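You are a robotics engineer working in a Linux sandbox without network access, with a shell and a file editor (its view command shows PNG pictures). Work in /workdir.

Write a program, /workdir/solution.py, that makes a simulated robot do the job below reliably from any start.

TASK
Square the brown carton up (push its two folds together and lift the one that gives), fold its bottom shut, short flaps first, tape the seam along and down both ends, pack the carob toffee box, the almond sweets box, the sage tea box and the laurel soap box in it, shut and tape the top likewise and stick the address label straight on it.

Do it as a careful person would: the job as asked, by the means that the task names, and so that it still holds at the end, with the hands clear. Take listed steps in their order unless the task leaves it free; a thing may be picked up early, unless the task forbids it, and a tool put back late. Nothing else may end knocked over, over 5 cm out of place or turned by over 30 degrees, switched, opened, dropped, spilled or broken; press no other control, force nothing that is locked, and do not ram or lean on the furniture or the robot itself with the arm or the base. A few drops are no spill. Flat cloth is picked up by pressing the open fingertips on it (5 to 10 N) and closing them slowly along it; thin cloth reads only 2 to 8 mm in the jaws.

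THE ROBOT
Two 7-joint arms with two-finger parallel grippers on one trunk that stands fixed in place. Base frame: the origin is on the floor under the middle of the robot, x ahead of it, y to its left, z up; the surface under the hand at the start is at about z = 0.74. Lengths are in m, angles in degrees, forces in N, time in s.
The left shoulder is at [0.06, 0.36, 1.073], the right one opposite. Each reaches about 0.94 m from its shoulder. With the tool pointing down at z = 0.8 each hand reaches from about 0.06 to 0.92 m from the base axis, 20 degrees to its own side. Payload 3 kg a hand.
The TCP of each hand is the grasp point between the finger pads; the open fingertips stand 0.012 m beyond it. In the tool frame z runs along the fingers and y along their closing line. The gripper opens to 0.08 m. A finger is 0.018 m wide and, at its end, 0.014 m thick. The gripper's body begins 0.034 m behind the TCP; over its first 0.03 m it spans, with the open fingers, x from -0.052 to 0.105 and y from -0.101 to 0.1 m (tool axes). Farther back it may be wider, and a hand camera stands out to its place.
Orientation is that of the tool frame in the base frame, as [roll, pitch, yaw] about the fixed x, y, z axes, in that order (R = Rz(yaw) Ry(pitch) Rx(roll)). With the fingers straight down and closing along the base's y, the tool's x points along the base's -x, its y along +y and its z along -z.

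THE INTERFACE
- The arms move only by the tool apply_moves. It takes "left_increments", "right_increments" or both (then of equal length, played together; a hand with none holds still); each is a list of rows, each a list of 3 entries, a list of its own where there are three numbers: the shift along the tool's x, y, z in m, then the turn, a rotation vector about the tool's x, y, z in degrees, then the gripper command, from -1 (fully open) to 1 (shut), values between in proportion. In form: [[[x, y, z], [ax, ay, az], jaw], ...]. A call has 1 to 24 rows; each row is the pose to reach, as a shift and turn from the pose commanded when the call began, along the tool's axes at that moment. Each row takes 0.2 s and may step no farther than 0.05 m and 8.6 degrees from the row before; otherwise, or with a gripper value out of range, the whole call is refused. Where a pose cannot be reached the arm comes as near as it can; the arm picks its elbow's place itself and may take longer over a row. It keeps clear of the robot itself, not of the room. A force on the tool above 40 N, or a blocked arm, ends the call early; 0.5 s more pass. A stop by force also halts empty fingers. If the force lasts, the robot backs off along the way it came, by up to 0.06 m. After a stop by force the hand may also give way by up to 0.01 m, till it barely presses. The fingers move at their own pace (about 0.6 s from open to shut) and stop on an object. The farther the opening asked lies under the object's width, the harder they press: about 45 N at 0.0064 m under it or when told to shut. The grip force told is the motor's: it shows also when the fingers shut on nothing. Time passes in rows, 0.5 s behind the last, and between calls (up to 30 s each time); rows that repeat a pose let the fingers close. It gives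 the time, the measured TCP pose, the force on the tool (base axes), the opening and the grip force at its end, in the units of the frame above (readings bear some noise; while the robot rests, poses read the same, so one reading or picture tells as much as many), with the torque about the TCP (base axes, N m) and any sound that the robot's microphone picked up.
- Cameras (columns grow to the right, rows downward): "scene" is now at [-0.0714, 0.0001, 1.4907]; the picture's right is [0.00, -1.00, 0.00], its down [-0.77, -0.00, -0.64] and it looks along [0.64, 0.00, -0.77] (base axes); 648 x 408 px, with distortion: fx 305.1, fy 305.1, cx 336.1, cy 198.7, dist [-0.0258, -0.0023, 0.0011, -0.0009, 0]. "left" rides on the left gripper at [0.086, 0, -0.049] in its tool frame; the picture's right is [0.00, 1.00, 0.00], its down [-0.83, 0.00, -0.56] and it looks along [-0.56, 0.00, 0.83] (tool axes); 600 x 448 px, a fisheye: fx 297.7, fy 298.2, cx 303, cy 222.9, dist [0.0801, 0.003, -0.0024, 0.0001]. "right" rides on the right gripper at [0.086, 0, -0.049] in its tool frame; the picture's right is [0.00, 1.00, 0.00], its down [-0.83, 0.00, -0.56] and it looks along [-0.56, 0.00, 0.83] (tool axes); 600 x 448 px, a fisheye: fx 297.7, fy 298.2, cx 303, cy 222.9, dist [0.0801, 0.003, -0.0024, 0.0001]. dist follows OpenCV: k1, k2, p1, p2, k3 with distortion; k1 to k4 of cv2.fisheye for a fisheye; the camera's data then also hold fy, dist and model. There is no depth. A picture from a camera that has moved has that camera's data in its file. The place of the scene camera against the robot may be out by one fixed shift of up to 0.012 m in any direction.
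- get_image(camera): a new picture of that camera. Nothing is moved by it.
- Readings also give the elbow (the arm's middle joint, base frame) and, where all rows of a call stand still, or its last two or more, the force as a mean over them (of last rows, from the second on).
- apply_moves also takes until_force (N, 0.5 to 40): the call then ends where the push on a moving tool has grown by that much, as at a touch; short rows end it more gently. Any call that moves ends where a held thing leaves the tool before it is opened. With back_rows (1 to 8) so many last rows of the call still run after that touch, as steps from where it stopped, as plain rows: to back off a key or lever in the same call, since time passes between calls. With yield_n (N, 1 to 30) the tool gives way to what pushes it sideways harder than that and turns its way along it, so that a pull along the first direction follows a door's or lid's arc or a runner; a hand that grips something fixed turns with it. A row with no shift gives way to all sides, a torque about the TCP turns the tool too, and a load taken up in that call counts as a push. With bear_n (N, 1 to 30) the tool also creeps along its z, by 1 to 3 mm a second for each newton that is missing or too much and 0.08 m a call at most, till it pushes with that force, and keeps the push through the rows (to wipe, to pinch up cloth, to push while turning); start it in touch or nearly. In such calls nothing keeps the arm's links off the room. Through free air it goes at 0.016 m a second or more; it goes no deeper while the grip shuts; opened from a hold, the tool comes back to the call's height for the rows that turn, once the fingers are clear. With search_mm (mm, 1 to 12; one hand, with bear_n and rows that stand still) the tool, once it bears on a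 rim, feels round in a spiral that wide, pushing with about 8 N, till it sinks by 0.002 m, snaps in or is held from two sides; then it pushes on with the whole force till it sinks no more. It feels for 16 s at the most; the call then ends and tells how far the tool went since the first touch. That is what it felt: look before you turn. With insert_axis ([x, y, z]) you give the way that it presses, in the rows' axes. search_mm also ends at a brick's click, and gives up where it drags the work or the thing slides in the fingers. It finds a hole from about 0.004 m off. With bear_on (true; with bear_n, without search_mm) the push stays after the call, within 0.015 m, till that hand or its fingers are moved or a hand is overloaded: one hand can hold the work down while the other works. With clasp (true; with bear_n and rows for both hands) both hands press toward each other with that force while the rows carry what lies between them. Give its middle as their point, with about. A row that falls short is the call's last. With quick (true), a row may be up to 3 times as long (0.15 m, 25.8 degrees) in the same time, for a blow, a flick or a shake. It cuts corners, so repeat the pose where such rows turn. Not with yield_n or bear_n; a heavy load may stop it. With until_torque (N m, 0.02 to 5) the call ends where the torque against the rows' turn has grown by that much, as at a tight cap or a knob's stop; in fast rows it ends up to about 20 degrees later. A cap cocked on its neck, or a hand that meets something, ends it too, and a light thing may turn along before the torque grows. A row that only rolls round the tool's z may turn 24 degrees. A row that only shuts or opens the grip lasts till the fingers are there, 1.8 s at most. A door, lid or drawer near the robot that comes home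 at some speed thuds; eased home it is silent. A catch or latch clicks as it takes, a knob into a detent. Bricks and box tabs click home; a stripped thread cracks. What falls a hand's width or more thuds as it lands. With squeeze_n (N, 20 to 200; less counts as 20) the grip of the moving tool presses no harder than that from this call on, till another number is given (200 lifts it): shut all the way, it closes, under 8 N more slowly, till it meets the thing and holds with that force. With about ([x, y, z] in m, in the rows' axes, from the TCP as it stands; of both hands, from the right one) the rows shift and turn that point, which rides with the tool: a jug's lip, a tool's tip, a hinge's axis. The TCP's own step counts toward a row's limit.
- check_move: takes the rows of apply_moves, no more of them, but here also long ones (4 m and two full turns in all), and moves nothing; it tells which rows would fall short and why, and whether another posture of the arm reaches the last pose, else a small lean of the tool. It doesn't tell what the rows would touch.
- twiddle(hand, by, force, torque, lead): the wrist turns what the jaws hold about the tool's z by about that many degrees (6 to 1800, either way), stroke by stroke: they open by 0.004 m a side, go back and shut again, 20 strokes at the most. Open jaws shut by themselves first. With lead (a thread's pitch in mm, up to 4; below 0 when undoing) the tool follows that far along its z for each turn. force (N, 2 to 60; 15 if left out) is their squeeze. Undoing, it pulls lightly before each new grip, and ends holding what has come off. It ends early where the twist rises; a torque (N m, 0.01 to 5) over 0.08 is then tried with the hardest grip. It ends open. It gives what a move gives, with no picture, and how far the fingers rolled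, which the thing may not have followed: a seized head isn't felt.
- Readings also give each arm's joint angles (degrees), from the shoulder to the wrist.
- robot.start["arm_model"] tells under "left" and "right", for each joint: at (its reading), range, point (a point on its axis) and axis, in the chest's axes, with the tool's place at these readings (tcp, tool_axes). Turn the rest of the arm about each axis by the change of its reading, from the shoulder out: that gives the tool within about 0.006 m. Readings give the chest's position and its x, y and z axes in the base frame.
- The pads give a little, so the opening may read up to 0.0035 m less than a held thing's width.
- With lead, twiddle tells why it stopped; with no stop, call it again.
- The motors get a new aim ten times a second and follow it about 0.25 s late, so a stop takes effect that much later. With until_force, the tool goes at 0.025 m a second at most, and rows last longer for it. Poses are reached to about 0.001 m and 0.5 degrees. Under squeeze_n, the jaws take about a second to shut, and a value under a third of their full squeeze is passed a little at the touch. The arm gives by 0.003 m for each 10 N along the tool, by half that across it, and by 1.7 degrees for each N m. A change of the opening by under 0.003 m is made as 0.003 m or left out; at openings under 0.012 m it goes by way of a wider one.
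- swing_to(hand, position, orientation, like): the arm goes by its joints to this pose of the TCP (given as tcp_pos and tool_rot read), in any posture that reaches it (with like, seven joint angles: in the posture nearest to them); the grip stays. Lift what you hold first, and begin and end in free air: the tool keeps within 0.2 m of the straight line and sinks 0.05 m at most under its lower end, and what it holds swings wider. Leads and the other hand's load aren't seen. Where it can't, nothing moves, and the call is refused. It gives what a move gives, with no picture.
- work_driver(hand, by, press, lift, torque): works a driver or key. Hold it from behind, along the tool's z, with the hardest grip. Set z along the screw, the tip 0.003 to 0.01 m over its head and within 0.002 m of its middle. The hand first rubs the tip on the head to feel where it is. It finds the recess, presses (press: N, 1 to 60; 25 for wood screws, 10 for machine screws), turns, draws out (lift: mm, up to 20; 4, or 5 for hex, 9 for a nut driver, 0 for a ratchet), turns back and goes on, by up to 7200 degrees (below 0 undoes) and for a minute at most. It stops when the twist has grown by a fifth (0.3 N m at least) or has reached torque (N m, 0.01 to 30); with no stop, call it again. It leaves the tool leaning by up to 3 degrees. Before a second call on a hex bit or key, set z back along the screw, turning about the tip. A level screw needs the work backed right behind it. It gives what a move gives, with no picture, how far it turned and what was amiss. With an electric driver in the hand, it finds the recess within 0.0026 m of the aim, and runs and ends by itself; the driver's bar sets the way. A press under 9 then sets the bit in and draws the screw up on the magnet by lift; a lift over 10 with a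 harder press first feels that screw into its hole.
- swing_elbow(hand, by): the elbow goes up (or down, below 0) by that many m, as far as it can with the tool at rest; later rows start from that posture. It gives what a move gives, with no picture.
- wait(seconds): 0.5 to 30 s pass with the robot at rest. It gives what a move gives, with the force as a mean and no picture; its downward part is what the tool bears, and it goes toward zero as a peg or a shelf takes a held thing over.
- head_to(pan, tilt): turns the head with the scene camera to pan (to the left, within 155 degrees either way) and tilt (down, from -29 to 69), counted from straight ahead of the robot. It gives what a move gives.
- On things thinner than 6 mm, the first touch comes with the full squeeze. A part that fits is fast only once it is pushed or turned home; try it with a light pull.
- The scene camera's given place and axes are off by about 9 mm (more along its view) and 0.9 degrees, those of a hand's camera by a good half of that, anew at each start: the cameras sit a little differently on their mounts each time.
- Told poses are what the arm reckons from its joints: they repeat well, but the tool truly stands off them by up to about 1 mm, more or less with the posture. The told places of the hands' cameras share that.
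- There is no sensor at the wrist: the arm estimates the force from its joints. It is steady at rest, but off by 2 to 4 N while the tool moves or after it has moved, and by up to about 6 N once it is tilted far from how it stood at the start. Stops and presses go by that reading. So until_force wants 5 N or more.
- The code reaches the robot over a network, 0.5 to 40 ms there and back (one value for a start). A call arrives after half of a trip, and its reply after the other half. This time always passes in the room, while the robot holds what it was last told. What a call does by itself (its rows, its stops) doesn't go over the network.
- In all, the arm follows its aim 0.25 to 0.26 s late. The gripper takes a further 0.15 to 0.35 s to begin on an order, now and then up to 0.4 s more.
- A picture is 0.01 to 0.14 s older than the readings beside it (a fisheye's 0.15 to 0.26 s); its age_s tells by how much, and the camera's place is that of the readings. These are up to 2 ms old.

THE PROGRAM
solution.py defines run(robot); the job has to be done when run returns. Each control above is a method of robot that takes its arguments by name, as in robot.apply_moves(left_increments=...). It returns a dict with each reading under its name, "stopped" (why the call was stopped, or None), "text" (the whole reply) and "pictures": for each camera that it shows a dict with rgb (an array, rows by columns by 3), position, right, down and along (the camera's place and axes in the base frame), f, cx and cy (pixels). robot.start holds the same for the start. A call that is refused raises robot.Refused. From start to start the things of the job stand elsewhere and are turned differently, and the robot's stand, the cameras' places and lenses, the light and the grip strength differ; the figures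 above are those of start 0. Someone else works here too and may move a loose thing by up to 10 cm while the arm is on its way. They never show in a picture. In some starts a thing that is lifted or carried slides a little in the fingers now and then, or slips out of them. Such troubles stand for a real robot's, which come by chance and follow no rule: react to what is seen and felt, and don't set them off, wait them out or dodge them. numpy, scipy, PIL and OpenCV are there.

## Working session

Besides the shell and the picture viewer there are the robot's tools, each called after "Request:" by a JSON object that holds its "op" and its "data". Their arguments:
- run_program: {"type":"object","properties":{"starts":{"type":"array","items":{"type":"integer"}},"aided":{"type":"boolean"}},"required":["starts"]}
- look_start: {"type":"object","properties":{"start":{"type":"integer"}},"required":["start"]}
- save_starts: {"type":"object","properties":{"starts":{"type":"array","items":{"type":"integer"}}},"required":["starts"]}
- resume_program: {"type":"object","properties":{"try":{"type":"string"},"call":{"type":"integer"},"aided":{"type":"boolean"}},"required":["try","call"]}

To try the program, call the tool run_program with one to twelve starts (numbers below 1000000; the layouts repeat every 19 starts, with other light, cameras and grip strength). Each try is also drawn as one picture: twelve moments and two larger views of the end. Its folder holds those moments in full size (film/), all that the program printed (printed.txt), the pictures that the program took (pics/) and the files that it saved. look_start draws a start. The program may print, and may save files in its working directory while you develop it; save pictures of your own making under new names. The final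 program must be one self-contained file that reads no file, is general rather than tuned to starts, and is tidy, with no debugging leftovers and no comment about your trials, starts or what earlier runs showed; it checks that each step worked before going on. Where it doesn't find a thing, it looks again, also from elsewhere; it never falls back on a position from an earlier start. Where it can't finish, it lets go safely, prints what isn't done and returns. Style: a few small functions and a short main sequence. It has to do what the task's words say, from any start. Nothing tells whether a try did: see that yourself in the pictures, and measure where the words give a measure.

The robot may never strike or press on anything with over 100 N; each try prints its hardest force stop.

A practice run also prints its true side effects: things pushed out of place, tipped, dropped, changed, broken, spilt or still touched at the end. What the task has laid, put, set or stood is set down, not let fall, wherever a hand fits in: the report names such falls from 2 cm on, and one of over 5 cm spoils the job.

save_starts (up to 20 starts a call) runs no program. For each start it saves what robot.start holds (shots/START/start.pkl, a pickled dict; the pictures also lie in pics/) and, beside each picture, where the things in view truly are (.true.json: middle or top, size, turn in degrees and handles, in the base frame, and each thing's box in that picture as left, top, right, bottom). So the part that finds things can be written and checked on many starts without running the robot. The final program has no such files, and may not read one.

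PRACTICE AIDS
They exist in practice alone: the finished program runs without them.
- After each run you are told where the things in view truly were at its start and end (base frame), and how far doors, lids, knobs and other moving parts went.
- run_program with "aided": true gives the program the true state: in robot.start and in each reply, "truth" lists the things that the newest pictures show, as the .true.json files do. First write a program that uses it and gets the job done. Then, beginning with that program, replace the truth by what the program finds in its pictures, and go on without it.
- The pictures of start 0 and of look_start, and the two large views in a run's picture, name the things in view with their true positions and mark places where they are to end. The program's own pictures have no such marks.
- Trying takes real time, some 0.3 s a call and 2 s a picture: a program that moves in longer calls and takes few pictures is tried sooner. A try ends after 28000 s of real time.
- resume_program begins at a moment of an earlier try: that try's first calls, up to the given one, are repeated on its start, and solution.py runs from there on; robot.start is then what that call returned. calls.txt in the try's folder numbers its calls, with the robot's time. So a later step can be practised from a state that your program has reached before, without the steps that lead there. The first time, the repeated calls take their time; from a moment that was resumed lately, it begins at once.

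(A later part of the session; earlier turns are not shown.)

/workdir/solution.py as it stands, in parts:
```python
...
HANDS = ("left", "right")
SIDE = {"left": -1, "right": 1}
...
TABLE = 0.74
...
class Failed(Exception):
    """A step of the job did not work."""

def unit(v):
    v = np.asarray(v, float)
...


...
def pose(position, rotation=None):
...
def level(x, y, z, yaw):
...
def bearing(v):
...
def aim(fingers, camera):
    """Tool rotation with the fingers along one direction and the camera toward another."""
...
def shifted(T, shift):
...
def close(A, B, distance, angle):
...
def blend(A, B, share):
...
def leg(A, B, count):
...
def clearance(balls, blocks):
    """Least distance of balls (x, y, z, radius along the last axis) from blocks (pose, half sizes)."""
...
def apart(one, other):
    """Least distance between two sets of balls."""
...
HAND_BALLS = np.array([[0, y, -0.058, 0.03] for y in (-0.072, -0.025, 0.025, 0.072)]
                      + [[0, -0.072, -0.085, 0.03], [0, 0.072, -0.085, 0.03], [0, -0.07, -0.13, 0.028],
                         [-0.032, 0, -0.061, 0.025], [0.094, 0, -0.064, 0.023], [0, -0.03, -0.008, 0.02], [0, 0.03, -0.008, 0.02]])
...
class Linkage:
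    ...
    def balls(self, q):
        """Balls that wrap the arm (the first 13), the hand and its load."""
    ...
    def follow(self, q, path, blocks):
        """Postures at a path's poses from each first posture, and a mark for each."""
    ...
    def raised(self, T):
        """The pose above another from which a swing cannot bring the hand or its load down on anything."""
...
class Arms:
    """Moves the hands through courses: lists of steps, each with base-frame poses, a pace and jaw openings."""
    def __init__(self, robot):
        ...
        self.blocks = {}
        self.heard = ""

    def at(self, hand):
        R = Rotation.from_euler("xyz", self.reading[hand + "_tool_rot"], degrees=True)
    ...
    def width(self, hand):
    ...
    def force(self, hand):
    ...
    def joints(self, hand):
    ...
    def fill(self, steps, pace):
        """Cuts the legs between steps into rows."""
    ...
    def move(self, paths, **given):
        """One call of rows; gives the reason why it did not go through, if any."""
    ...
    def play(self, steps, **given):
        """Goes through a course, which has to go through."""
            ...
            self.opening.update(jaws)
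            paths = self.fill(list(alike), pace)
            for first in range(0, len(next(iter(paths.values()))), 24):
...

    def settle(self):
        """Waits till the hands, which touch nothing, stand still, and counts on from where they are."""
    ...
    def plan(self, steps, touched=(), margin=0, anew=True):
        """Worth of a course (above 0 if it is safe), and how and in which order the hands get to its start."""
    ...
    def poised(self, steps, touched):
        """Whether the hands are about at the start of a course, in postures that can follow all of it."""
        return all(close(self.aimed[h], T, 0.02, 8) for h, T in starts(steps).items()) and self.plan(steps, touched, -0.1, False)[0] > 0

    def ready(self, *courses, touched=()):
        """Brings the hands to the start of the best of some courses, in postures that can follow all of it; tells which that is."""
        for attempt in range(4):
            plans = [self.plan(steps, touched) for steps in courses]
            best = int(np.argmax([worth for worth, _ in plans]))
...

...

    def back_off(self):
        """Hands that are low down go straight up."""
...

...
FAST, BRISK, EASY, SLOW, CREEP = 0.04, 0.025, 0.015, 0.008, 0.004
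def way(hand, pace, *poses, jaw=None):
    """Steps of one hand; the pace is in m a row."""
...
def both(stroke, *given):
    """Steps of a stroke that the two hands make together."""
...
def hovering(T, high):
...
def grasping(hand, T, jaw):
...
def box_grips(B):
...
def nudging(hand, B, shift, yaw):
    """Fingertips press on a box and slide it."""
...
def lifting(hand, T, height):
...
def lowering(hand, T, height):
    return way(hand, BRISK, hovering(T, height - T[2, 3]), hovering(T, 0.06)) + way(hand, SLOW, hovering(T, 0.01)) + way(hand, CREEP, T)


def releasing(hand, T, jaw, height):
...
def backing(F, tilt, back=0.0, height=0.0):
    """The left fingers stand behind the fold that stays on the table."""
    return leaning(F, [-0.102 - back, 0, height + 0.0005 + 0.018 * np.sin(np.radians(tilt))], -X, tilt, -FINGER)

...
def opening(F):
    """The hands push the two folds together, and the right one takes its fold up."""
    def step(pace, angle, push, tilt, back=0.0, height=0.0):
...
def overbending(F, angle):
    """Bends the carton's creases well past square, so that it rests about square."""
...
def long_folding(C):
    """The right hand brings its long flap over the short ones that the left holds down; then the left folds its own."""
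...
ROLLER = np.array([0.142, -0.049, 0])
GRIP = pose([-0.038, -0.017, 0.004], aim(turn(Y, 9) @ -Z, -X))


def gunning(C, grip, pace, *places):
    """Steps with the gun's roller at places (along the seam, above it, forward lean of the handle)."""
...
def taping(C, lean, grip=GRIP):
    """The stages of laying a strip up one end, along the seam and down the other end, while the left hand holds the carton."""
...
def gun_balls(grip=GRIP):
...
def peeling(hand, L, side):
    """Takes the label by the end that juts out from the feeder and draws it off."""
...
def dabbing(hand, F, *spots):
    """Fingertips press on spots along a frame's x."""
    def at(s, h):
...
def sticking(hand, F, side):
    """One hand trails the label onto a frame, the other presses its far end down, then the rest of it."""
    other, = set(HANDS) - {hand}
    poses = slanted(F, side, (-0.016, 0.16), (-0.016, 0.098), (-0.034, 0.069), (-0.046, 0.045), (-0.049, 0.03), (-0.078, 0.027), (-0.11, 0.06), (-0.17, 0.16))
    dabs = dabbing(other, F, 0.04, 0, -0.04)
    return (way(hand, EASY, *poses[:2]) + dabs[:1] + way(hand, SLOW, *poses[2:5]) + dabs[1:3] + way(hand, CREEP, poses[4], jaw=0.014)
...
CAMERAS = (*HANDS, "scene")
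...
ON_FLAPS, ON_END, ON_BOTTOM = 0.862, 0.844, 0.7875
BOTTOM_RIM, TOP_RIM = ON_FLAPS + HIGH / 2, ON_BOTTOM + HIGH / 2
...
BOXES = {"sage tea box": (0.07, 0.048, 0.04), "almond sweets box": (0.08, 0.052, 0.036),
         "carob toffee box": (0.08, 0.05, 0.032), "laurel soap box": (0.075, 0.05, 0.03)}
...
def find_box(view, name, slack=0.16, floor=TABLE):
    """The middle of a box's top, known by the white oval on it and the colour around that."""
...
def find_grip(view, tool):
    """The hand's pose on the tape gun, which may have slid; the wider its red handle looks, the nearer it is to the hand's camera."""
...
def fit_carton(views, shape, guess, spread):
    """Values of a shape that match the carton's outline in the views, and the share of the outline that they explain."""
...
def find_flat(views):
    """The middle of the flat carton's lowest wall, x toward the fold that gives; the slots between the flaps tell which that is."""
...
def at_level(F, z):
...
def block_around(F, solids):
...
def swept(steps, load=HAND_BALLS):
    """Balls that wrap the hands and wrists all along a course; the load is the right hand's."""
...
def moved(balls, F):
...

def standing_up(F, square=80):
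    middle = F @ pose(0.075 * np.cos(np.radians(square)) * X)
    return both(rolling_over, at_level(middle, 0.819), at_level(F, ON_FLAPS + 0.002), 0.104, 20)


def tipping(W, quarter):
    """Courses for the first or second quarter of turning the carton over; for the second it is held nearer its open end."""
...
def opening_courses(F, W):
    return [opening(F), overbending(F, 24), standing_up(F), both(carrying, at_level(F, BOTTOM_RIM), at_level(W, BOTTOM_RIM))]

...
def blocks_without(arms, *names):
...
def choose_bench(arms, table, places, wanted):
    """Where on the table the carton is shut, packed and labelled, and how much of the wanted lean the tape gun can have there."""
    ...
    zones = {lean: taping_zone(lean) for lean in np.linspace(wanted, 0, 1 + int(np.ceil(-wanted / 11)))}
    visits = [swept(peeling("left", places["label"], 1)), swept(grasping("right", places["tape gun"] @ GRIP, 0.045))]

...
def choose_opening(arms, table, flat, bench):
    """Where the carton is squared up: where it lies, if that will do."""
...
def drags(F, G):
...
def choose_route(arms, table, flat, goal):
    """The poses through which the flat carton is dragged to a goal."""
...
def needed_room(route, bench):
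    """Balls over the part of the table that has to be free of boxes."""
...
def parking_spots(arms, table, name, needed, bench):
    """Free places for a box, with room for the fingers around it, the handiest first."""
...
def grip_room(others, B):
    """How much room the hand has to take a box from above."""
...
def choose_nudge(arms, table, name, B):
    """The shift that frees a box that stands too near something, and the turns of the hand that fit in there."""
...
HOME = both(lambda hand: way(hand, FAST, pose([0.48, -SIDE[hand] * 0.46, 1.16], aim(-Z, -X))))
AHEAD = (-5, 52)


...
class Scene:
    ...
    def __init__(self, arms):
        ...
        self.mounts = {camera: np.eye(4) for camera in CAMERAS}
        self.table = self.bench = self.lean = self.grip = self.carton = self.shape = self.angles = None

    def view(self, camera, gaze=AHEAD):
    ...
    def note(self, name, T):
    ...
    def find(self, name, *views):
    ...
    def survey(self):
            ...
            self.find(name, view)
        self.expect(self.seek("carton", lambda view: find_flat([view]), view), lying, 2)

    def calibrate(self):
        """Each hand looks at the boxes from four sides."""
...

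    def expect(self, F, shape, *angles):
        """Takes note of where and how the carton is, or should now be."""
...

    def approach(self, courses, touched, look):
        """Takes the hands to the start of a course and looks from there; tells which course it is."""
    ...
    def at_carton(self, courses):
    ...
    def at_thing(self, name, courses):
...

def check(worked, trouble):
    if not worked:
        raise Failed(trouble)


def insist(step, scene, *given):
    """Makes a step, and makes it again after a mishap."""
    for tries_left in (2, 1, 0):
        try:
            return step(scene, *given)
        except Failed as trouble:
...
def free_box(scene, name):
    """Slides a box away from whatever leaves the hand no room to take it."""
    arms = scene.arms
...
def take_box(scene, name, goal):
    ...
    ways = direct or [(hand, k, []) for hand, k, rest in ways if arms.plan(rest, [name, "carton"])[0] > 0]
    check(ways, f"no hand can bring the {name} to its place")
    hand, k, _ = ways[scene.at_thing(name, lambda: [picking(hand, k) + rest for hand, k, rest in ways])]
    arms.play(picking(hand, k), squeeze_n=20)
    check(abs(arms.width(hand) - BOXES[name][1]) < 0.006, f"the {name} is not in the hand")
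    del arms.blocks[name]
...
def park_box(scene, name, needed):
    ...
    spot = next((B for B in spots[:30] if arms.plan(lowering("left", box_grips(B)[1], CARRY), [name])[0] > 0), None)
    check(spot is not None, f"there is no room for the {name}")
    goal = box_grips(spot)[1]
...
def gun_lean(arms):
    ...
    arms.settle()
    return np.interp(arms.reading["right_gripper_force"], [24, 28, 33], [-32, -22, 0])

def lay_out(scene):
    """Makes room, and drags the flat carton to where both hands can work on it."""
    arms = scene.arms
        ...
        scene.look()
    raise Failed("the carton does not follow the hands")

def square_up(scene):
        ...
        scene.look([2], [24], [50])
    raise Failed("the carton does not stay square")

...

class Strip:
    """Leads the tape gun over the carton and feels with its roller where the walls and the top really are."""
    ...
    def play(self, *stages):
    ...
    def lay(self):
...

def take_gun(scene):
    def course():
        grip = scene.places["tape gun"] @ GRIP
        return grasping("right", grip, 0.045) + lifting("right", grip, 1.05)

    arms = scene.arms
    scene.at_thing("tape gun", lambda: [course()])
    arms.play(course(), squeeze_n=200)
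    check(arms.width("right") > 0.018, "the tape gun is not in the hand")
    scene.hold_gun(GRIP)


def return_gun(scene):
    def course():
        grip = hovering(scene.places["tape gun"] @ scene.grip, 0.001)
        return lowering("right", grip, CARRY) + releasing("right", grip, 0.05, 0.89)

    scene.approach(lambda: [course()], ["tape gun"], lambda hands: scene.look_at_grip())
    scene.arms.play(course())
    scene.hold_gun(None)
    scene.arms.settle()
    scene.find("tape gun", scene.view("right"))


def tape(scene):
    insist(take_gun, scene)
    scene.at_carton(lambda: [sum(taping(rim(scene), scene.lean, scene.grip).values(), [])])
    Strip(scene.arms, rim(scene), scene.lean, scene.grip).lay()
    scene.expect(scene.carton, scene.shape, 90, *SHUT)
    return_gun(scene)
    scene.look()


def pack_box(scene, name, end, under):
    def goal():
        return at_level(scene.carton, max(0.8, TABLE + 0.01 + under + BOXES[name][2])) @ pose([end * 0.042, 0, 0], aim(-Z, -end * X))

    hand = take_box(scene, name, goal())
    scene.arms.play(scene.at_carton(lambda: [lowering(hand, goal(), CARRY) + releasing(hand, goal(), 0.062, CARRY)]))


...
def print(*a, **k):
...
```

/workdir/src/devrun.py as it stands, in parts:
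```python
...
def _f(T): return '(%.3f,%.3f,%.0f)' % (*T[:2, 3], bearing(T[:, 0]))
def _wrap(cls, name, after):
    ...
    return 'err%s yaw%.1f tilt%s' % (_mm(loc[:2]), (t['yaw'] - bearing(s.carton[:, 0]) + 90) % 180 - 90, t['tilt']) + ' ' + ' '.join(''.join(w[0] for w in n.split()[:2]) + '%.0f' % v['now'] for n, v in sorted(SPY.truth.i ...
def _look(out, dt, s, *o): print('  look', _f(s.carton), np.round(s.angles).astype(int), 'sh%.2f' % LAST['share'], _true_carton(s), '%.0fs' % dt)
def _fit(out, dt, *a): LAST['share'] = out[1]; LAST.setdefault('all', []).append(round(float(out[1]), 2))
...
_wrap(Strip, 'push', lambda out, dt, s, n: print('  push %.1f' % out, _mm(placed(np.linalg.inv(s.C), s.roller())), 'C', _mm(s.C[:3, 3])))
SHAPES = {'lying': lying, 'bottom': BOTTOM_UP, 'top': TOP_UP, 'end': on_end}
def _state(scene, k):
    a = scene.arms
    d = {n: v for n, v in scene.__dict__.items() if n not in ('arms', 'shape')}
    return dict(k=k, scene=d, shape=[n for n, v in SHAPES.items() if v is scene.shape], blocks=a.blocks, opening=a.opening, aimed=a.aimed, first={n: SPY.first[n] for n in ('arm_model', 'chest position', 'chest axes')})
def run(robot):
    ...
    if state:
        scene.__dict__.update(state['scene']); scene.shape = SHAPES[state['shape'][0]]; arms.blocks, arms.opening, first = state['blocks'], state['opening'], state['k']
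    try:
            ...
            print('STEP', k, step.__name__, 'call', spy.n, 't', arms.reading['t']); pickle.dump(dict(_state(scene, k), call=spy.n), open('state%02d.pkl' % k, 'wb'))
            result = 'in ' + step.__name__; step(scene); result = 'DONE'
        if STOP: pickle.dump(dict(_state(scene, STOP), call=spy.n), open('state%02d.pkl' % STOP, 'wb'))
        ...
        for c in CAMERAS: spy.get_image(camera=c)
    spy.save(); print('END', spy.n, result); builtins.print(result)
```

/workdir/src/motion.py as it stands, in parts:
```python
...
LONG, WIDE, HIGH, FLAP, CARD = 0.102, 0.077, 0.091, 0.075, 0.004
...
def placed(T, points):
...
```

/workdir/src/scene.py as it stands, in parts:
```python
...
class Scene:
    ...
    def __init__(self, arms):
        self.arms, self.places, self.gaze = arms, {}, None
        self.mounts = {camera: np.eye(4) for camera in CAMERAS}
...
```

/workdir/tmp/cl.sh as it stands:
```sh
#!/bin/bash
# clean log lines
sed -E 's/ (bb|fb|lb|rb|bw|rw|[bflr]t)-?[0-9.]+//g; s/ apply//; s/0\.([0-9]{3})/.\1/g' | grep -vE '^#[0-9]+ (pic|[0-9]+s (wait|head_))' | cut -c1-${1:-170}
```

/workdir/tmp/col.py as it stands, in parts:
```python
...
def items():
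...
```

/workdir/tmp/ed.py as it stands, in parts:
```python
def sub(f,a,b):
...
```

View /workdir/tmp/a.jpg

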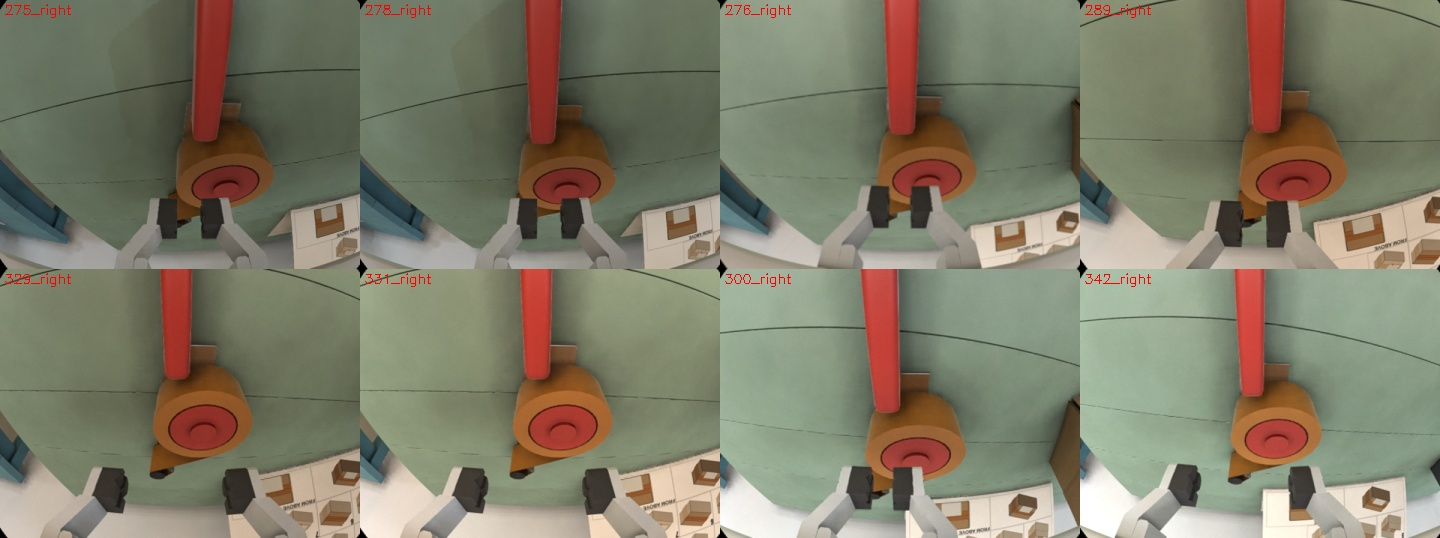

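```bash
cd /workdir && cp -r src exp/src_ctx8a && python3 - <<'E'
exec(open('tmp/ed.py').read())
# strokes
sub('strokes',"height + 0.0005 + 0.018 *","height + 0.0023 + 0.018 *")
sub('strokes',"""    return way(hand, BRISK, hovering(T, height - T[2, 3]), hovering(T, 0.06)) + way(hand, SLOW, hovering(T, 0.01)) + way(hand, CREEP, T)""",
"""    return way(hand, BRISK, hovering(T, height - T[2, 3]), hovering(T, 0.04)) + way(hand, CREEP, T)""")
sub('strokes',"GRIP = pose([-0.038,","GRIP = pose([-0.035,")
sub('strokes','''def gunning(''','''def taking_gun(G):
    """The right hand looks at the tape gun from above its roll, then takes it by the handle."""
    return way("right", FAST, G @ pose([0.06, 0, 0.17]) @ GRIP, jaw=0.06) + grasping("right", G @ GRIP, 0.06) + lifting("right", G @ GRIP, 0.97)


def gunning(''')
# layout
between('layout','def standing_up','def tipping','''def standing_up(F, square=80):
    middle = F @ pose(0.075 * np.cos(np.radians(square)) * X)
    return [both(rolling_over, at_level(middle, 0.819), at_level(F, ON_FLAPS + 0.002), 0.104, lean) for lean in (20, 10, 35)]


''')
sub('layout',"overbending(F, 24), standing_up(F), both","overbending(F, 24), standing_up(F)[0], both")
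sub('layout','swept(grasping("right", places["tape gun"] @ GRIP, 0.045))','swept(taking_gun(places["tape gun"]))')
# arms
sub('arms','''        self.heard = ""
''','''        self.heard = ""
        self.top_pace = FAST
''')
sub('arms',"paths = self.fill(list(alike), pace)","paths = self.fill(list(alike), min(pace, self.top_pace))")
sub('arms',"self.plan(steps, touched, -0.1, False)","self.plan(steps, touched, -0.16, False)")
sub('arms',"plans = [self.plan(steps, touched) for steps in courses]","plans = [self.plan(steps, touched, -0.05 * attempt) for steps in courses]")
between('arms','    def back_off',None,'''    def glide(self, hand, pace, *poses, **given):
        """Moves a hand, which may stop short."""
        path = self.fill(way(hand, pace, *poses), min(pace, self.top_pace))[hand]
        any(self.move({hand: path[first:first + 24]}, **given) for first in range(0, len(path), 24))

    def back_off(self, holding=None):
        """Empty hands open, and hands that are low down go back and up."""
        self.opening.update({h: max(self.opening[h], 0.03) for h in HANDS if h != holding})
        for h in HANDS:
            T = self.aimed[h]
            back = T @ pose(-0.03 * Z * (T[2, 2] < -0.3 and h != holding))
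            self.glide(h, EASY, T, T, T, *([back, hovering(back, 0.08)] if T[2, 3] < 0.97 else []))
        self.settle()

    def withdraw(self, variant=0):
        """Both hands go up and out to their own sides, as far as they can without turning."""
        for h in sorted(HANDS, key=lambda h: -SIDE[h] * self.aimed[h][1, 3]):
            link, here, other = self.links[h], self.aimed[h], other_hand(h)
            up = link.raised(here)
            side = pose([0.52 - 0.05 * (variant % 2), -SIDE[h] * (0.4 - 0.06 * variant), up[2, 3] + 0.02 * variant], up[:3, :3])
            for path in ([up, side], [blend(here, up, 0.4), side], [up, blend(up, side, 0.5)], [up]):
                track, mark = link.follow(self.joints(h)[None], [here] + [T for A, B in zip([here] + path, path) for T in leg(A, B, 4)], [])
                if mark[0] > -0.2 and apart(link.balls(track[0, 2:]), self.links[other].balls(self.joints(other))).min() > 0:
                    self.glide(h, FAST, *path)
                    break
''')
sub('motion','''def unit(v):''','''def check(worked, trouble):
    if not worked:
        raise Failed(trouble)


def other_hand(hand):
    return HANDS[hand == "left"]


def unit(v):''')
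sub('strokes',"""    other, = set(HANDS) - {hand}
""","")
sub('strokes',"dabs = dabbing(other, F,","dabs = dabbing(other_hand(hand), F,")
# scene
sub('scene',"self.table = self.bench = self.lean = self.grip = self.carton = self.shape = self.angles = None","self.table = self.bench = self.lean = self.needed = self.carton = self.states = self.shape = self.angles = None\n        self.held = self.holder = self.grip = None")
sub('scene','lambda view: find_flat([view]), view), lying, 2)','lambda view: find_flat([view]), view), (lying, [2]))')
between('scene','    def expect',"    def approach",'''    def expect(self, F, *states):
        """Takes note of where the carton is and of the states (shape and angles) that it may be in, the likeliest first."""
        self.carton, self.states, (self.shape, self.angles) = at_level(F, TABLE), states, states[0]
        self.arms.blocks["carton"] = [block_around(F, shape(*F[:2, 3], bearing(F[:, 0]), *angles)) for shape, angles in states]

    def best_fit(self, views, places):
        fits = [(shape, *fit_carton(views, shape, np.r_[place, angles], SPREAD[:3 + len(angles)]), 0.04 * (k > 0))
                for place in places for k, (shape, angles) in enumerate(self.states)]
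        return max(fits, key=lambda found: found[2] - found[3])[:3]

    def look(self):
        """Measures the carton with all cameras; it, or a box, may have been moved."""
        place = np.r_[self.carton[:2, 3], bearing(self.carton[:, 0])]
        for _ in range(2):
            views = [self.view(camera) for camera in CAMERAS]
            for name in set(BOXES) & set(self.arms.blocks):
                B = find_box(views[2], name)
                if B is not None and not close(B, self.places[name], 0.025, 360):
                    self.note(name, B)
            shape, values, share = self.best_fit(views, [place])
            if share < 0.6:
                rough = self.best_fit(views[2:], [place + [x, y, 0] for x in (-0.07, 0, 0.07) for y in (-0.07, 0, 0.07)])[1]
                shape, values, share = self.best_fit(views, [rough[:3]])
            if share >= 0.6:
                return self.expect(level(*values[:2], TABLE, values[2]), (shape, values[3:]))
            self.arms.withdraw()
        raise Failed("the carton does not look as it should")

    def hold(self, name=None, hand=None, grip=None):
        """Takes note of what a hand holds and of its pose on that, or of the hands' being empty."""
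        self.held, self.holder, self.grip = name, hand, grip
        self.arms.blocks.pop(name, None)
        self.arms.links["right"].load, self.arms.top_pace = (gun_balls(grip), EASY) if name == "tape gun" else (HAND_BALLS, FAST)

    def look_at_grip(self):
        if self.held == "tape gun":
            grip = find_grip(self.view("right"), self.arms.at("right"))
            check(grip is not None and close(grip, GRIP, 0.01, 10), "the tape gun has slid in the hand")
            self.hold("tape gun", "right", grip)

''')
sub('scene','AHEAD = (-5, 52)','AHEAD = (-5, 52)\nSPREAD = [0.03, 0.03, 8, 10, 15, 15, 15, 15]')
E
cat > src/job.py <<'E'


CARRY = 0.97
BOTTOM_UP, TOP_UP = partial(standing, ON_FLAPS, 0), partial(standing, ON_BOTTOM, 90)
UPRIGHT, SPLAYED, CREASED = (90, 0, 0, 0, 0), (90, -48, 0, -48, 0), (90, -46, 30, -46, 30)
HALF_SHUT, FOLDED, SHUT = (90, -46, 55, -46, 55), (90, 44, 86, 44, 86), (90, 90, 90, 90, 90)


def set_down(scene, steps, jaw, height, force):
    """Lowers what a hand holds till it stands, and lets go of it."""
    arms, hand = scene.arms, scene.holder
    arms.play(steps[:-1])
    arms.glide(hand, CREEP, steps[-1][hand], until_force=force)
    scene.hold()
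    arms.play(releasing(hand, arms.aimed[hand], jaw, height))
    arms.settle()


def put_on_table(scene):
    """Puts the held box or tape gun at its place."""
    name, hand = scene.held, scene.holder
    grips = box_grips(scene.places[name]) if name in BOXES else [scene.places[name] @ GRIP]
    courses = [lowering(hand, hovering(grip, -0.001), CARRY) for grip in grips]
    set_down(scene, courses[scene.arms.ready(*courses)], 0.078 if name in BOXES else 0.05, 0.9, 10)
    scene.find(name, scene.view(hand))


def let_go(scene):
    """After a mishap the hands back off and put down what they still hold."""
    if scene.held not in (None, "label") and scene.arms.width(scene.holder) < 0.012:
        scene.hold()
    scene.arms.back_off(scene.holder)
    if scene.held not in (None, "label"):
        put_on_table(scene)
    scene.arms.withdraw()


def insist(step, scene, *given):
    """Makes a step, and makes it again after a mishap."""
    for tries in range(4):
        try:
            if tries:
                let_go(scene)
            return step(scene, *given)
        except Failed as trouble:
            print(trouble)
    raise GivenUp


def free_box(scene, name):
    """Slides a box away from whatever leaves the hand no room to take it."""
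    arms = scene.arms
    for _ in range(3):
        if grip_room(blocks_without(arms, name), scene.places[name]) > 0.008:
            return
        shift, yaws = choose_nudge(arms, scene.table, name, scene.places[name])
        ways = [(hand, yaw) for hand in HANDS for yaw in yaws]
        hand, yaw = ways[scene.at_thing(name, lambda: [nudging(hand, scene.places[name], shift, yaw) for hand, yaw in ways])]
        arms.play(nudging(hand, scene.places[name], shift, yaw))
        arms.settle()
        scene.find(name, scene.view(hand))


def take_box(scene, name, goal):
    """Picks a box up, if possible so that the hand can go straight on to a goal."""
    def picking(hand, k):
        grip = box_grips(scene.places[name])[k]
        return grasping(hand, grip, 0.078) + lifting(hand, grip, CARRY)

    arms = scene.arms
    if name not in arms.blocks:
        scene.find(name)
    free_box(scene, name)
    ways = [(hand, k, lowering(hand, goal, CARRY)) for hand in HANDS for k in (0, 1)]
    direct = [(hand, k, rest) for hand, k, rest in ways if arms.plan(picking(hand, k) + rest, [name, "carton"])[0] > 0]
    ways = direct or [(hand, k, []) for hand, k, rest in ways if arms.plan(rest, [name, "carton"])[0] > 0]
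    check(ways, f"no hand can bring the {name} to its place")
    hand, k, _ = ways[scene.at_thing(name, lambda: [picking(hand, k) + rest for hand, k, rest in ways])]
    arms.play(picking(hand, k)[:-2], squeeze_n=20)
    check(abs(arms.width(hand) - BOXES[name][1]) < 0.006, f"the {name} is not in the hand")
    scene.hold(name, hand)
    arms.play(picking(hand, k)[-2:])


def park_box(scene, name):
    spots = parking_spots(scene.arms, scene.table, name, scene.needed, scene.bench)
    spot = next((B for B in spots[:30] if scene.arms.plan(lowering("left", box_grips(B)[1], CARRY), [name])[0] > 0), None)
    check(spot is not None, f"there is no room for the {name}")
    take_box(scene, name, box_grips(spot)[1])
    scene.places[name] = spot
    put_on_table(scene)


def clear_boxes(scene):
    """Parks the boxes that stand where the carton or the hands are to go."""
    blocks = scene.arms.blocks
    for name in sorted(set(BOXES) & set(blocks), key=lambda name: -grip_room(blocks_without(scene.arms, name), scene.places[name])):
        if clearance(scene.needed, blocks[name]) < 0.012:
            insist(park_box, scene, name)


def work(scene, courses, *states, goal=None, play=Arms.play):
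    """Goes through one of some courses on the carton, then looks whether it is in one of the states that this leads to or as it was."""
    clear_boxes(scene)
    steps = scene.at_carton(courses)
    before = scene.shape, scene.angles
    scene.expect(scene.carton, before, *states)
    play(scene.arms, steps)
    scene.arms.settle()
    scene.expect(scene.carton if goal is None else goal, *states, before)
    scene.look()


def look_around(scene):
    scene.survey()
    scene.calibrate()
    scene.survey()


def choose_places(scene):
    """The weaker the jaws, the farther the tape gun has to lean back to press on a wall without prying them open."""
    arms = scene.arms
    arms.play(way("right", EASY, arms.aimed["right"], jaw=0), squeeze_n=200)
    arms.settle()
    lean = np.interp(arms.reading["right_gripper_force"], [24, 28, 33], [-32, -22, 0])
    scene.bench, scene.lean = choose_bench(arms, scene.table, scene.places, lean)


def lay_out(scene):
    """Makes room, and drags the flat carton to where both hands can work on it."""
    arms = scene.arms
    goal, route = choose_opening(arms, scene.table, scene.carton, scene.bench), []
    for _ in range(7):
        if len(route) < 2 or not close(scene.carton, route[0], 0.03, 10):
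            route = [scene.carton] if close(scene.carton, goal, 0.012, 4) else choose_route(arms, scene.table, scene.carton, goal)
            scene.needed = needed_room(route, scene.bench)
        if len(route) == 1:
            return
        route = route[1:]
        work(scene, lambda: drags(scene.carton, route[0]), (lying, [2]), goal=route[0])
    raise Failed("the carton does not follow the hands")


def roll(arms, steps):
    """Rolls the carton over, with the hands as much closer together as it takes to feel a firm hold."""
    def squeeze():
        return (arms.force("right") - arms.force("left")) @ line / 2

    line = unit(steps[3]["right"][:3, 3] - steps[3]["left"][:3, 3])
    arms.play(steps[:3])
    rest = squeeze()
    arms.play(steps[3:4])
    closer = np.clip((13 + rest - squeeze()) / 4000, 0, 0.004) * line
    arms.play([{**step, "left": shifted(step["left"], closer), "right": shifted(step["right"], -closer)} for step in steps[3:]])


def rim(scene):
    return at_level(scene.carton, BOTTOM_RIM if scene.shape is BOTTOM_UP else TOP_RIM)


def bring_to_bench(scene):
    for _ in range(3):
        if close(scene.carton, scene.bench, 0.012, 4) and abs(scene.angles[0] - 90) < 5:
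            return
        work(scene, lambda: [both(carrying, rim(scene), at_level(scene.bench, rim(scene)[2, 3]))], (scene.shape, UPRIGHT),
             goal=scene.bench, play=partial(Arms.play, squeeze_n=20))
    raise Failed("the carton does not follow the hands")


def square_up(scene):
    """Opens the flat carton into a tube and stands that bottom up."""
    for _ in range(7):
        if scene.shape is BOTTOM_UP:
            return bring_to_bench(scene)
        if scene.angles[0] < 15:
            work(scene, lambda: [opening(scene.carton)], (lying, [24]), (lying, [50]))
        elif scene.angles[0] < 63:
            work(scene, lambda: [overbending(scene.carton, scene.angles[0])], (lying, [76]), (lying, [50]))
        else:
            work(scene, lambda: standing_up(scene.carton, scene.angles[0]), (BOTTOM_UP, UPRIGHT), play=roll)
    raise Failed("the carton does not stay square")


def turn_over(scene):
    for _ in range(5):
        if scene.shape is TOP_UP:
            return bring_to_bench(scene)
        quarter = int(scene.shape is on_end)
        work(scene, lambda: tipping(scene.carton, quarter), [(on_end, ()), (TOP_UP, UPRIGHT)][quarter], play=roll)
    raise Failed("the carton does not turn over")


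def splay(scene):
    work(scene, lambda: [both(splaying, rim(scene))], (scene.shape, SPLAYED))
    check(max(scene.angles[1::2]) < -30, "the long flaps do not stay out of the way")


def fold_short_flaps(scene):
    if scene.shape is BOTTOM_UP:
        work(scene, lambda: [both(creasing, rim(scene))], (scene.shape, CREASED))
    work(scene, lambda: [both(short_folding, rim(scene), 0.014 if scene.shape is BOTTOM_UP else 0.011)], (scene.shape, HALF_SHUT))
    check(min(scene.angles[2::2]) > 35 and abs(scene.angles[0] - 90) < 8, "the short flaps do not stay folded")


def fold_long_flaps(scene):
    work(scene, lambda: [long_folding(rim(scene))], (scene.shape, FOLDED))
    check(min(scene.angles[1::2]) > 25, "the long flaps do not stay folded")


E
python3 - <<'E'
old=open('/workdir/exp/src_ctx8a/job.py').read()
strip=old[old.index('class Strip'):old.index('def take_gun')]
open('/workdir/src/job.py','a').write(strip+'''def take_gun(scene):
    arms = scene.arms
    if "tape gun" not in arms.blocks:
        scene.find("tape gun")
    scene.at_thing("tape gun", lambda: [taking_gun(scene.places["tape gun"])])
    steps = taking_gun(scene.places["tape gun"])
    arms.play(steps[:-2], squeeze_n=200)
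    check(0.018 < arms.width("right") < 0.026, "the tape gun is not in the hand")
    scene.hold("tape gun", "right", GRIP)
    arms.play(steps[-2:])


def tape(scene):
    take_gun(scene)
    scene.at_carton(lambda: [sum(taping(rim(scene), scene.lean, scene.grip).values(), [])])
    Strip(scene.arms, rim(scene), scene.lean, scene.grip).lay()
    scene.expect(scene.carton, (scene.shape, SHUT), (scene.shape, FOLDED))
    scene.arms.settle()
    scene.look()
    check(min(scene.angles[1::2]) > 80, "the tape does not hold the flaps down")


def return_gun(scene):
    if scene.held:
        put_on_table(scene)


def pack_box(scene, name, end, under):
    def course():
        goal = at_level(scene.carton, max(0.8, TABLE + 0.01 + under + BOXES[name][2])) @ pose([end * 0.042, 0, 0], aim(-Z, -end * X))
        return lowering(scene.holder or "left", goal, CARRY)

    take_box(scene, name, course()[-1]["left"])
    set_down(scene, scene.at_carton(lambda: [course()]), 0.062, CARRY, 25)


def pack(scene):
    stacks = {1: 0, -1: 0}
    for name, end in zip(BOXES, (1, -1, -1, 1)):
        insist(pack_box, scene, name, end, stacks[end])
        stacks[end] += BOXES[name][2]


def stick_label(scene):
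    def sticking_courses(hand, side):
        frames = [rim(scene) @ level(0, n, 0.002, yaw) for n in (0.036, -0.036) for yaw in (0, 180)]
        return [sticking(hand, F, side) for F in frames]

    arms = scene.arms
    ways = [(hand, side) for hand in HANDS for side in (1, -1)]
    ways = [(hand, side) for hand, side in ways if any(arms.plan(steps, ["carton"])[0] > 0 for steps in sticking_courses(hand, side))]
    check(ways, "no hand can bring the label to the carton")
    hand, side = ways[scene.at_thing("label", lambda: [peeling(hand, scene.places["label"], side) for hand, side in ways])]
    arms.play(peeling(hand, scene.places["label"], side), squeeze_n=20)
    arms.play(scene.at_carton(lambda: sticking_courses(hand, side)))


STEPS = [look_around, choose_places, lay_out, square_up, splay, fold_short_flaps, fold_long_flaps, tape, return_gun, turn_over,
         splay, pack, fold_short_flaps, fold_long_flaps, tape, return_gun, stick_label]
''')
exec(open('/workdir/tmp/ed.py').read())
sub('motion','''def check(''','''class GivenUp(Exception):
    """A step of the job did not work however often it was tried."""


def check(''')
sub('devrun',"result = 'in ' + step.__name__; step(scene); result = 'DONE'","result = 'in ' + step.__name__; insist(step, scene); result = 'DONE'")
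sub('devrun',"if n not in ('arms', 'shape')}","if n not in ('arms', 'shape', 'states')}")
sub('devrun',"arms.blocks, arms.opening, first = state['blocks'], state['opening'], state['k']","arms.blocks, arms.opening, first = state['blocks'], state['opening'], state['k']; scene.states = [(scene.shape, scene.angles)]; scene.hold(scene.held, scene.holder, scene.grip)")
sub('devrun',"print('  look', _f(s.carton),","print('  look', [n for n, v in SHAPES.items() if v is s.shape][0], _f(s.carton),")
sub('devrun',"SHAPES = {","""_wrap(globals(), 'let_go', lambda *a: print('  LET GO done'))
_init = Failed.__init__
def _failed(s, *a):
    _init(s, *a); print('  FAILED', str(a[0])[:150], *['%s:%d' % (f.name, f.lineno) for f in traceback.extract_stack()[:-1] if f.name not in ('new', 'check') and f.filename.endswith('solution.py')][-5:], LAST.get('plans', [])[-4:], LAST.get('all', [])[-4:]); TROUBLES.append(str(a[0])[:60])
Failed.__init__ = _failed; TROUBLES = []
SHAPES = {""")
sub('devrun',"builtins.print(result)","builtins.print(result[:100], TROUBLES)")
E
./mk.sh 0; grep -n "def Arms.play\|_wrap(Arms" src/devrun.py | cut -c1-80
```

```text
30:_wrap(Arms, 'poised', lambda out, *a: out or print('  NOT POISED', LAST.get('
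31:_wrap(Scene, 'note', _note); _wrap(Scene, 'look', _look); _wrap(globals(), 'f
32:_wrap(Arms, 'withdraw', lambda *a: print('  WITHDRAW', LAST.get('plans', [])[
```

```bash
cd /workdir && python3 - <<'E'
exec(open('tmp/ed.py').read())
sub('scene',"self.arms, self.places, self.gaze = arms, {}, None","self.arms, self.places, self.homes, self.gaze = arms, {}, {}, None")
sub('job',"""    grips = box_grips(scene.places[name]) if name in BOXES else [scene.places[name] @ GRIP]
""","""    scene.places[name] = scene.homes[name]
    grips = box_grips(scene.places[name]) if name in BOXES else [scene.places[name] @ GRIP]
""")
sub('job',"""    scene.places[name] = spot
""","""    scene.homes[name] = spot
""")
sub('job',"""    scene.hold(name, hand)
""","""    scene.hold(name, hand)
    scene.homes[name] = scene.places[name]
""")
sub('job',"""    scene.hold("tape gun", "right", GRIP)
""","""    scene.hold("tape gun", "right", GRIP)
    scene.homes.setdefault("tape gun", scene.places["tape gun"])
""")
between('job','def return_gun','def pack(','''def return_gun(scene):
    if not scene.held:
        scene.find("tape gun")
        if close(scene.places["tape gun"], scene.homes["tape gun"], 0.045, 25):
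            return
        take_gun(scene)
    put_on_table(scene)


def pack_box(scene, name, end, under):
    def course():
        goal = at_level(scene.carton, max(0.8, TABLE + 0.01 + under + BOXES[name][2])) @ pose([end * 0.042, 0, 0], aim(-Z, -end * X))
        return lowering(scene.holder or "left", goal, CARRY)

    if name not in scene.arms.blocks:
        scene.find(name)
    if (np.abs(placed(np.linalg.inv(scene.carton), scene.places[name][:3, 3])[:2]) < [LONG, WIDE]).all():
        return scene.arms.blocks.pop(name)
    take_box(scene, name, course()[-1]["left"])
    set_down(scene, scene.at_carton(lambda: [course()]), 0.062, CARRY, 25)


''')
E
./mk.sh 0
```

```text
(no output)
```

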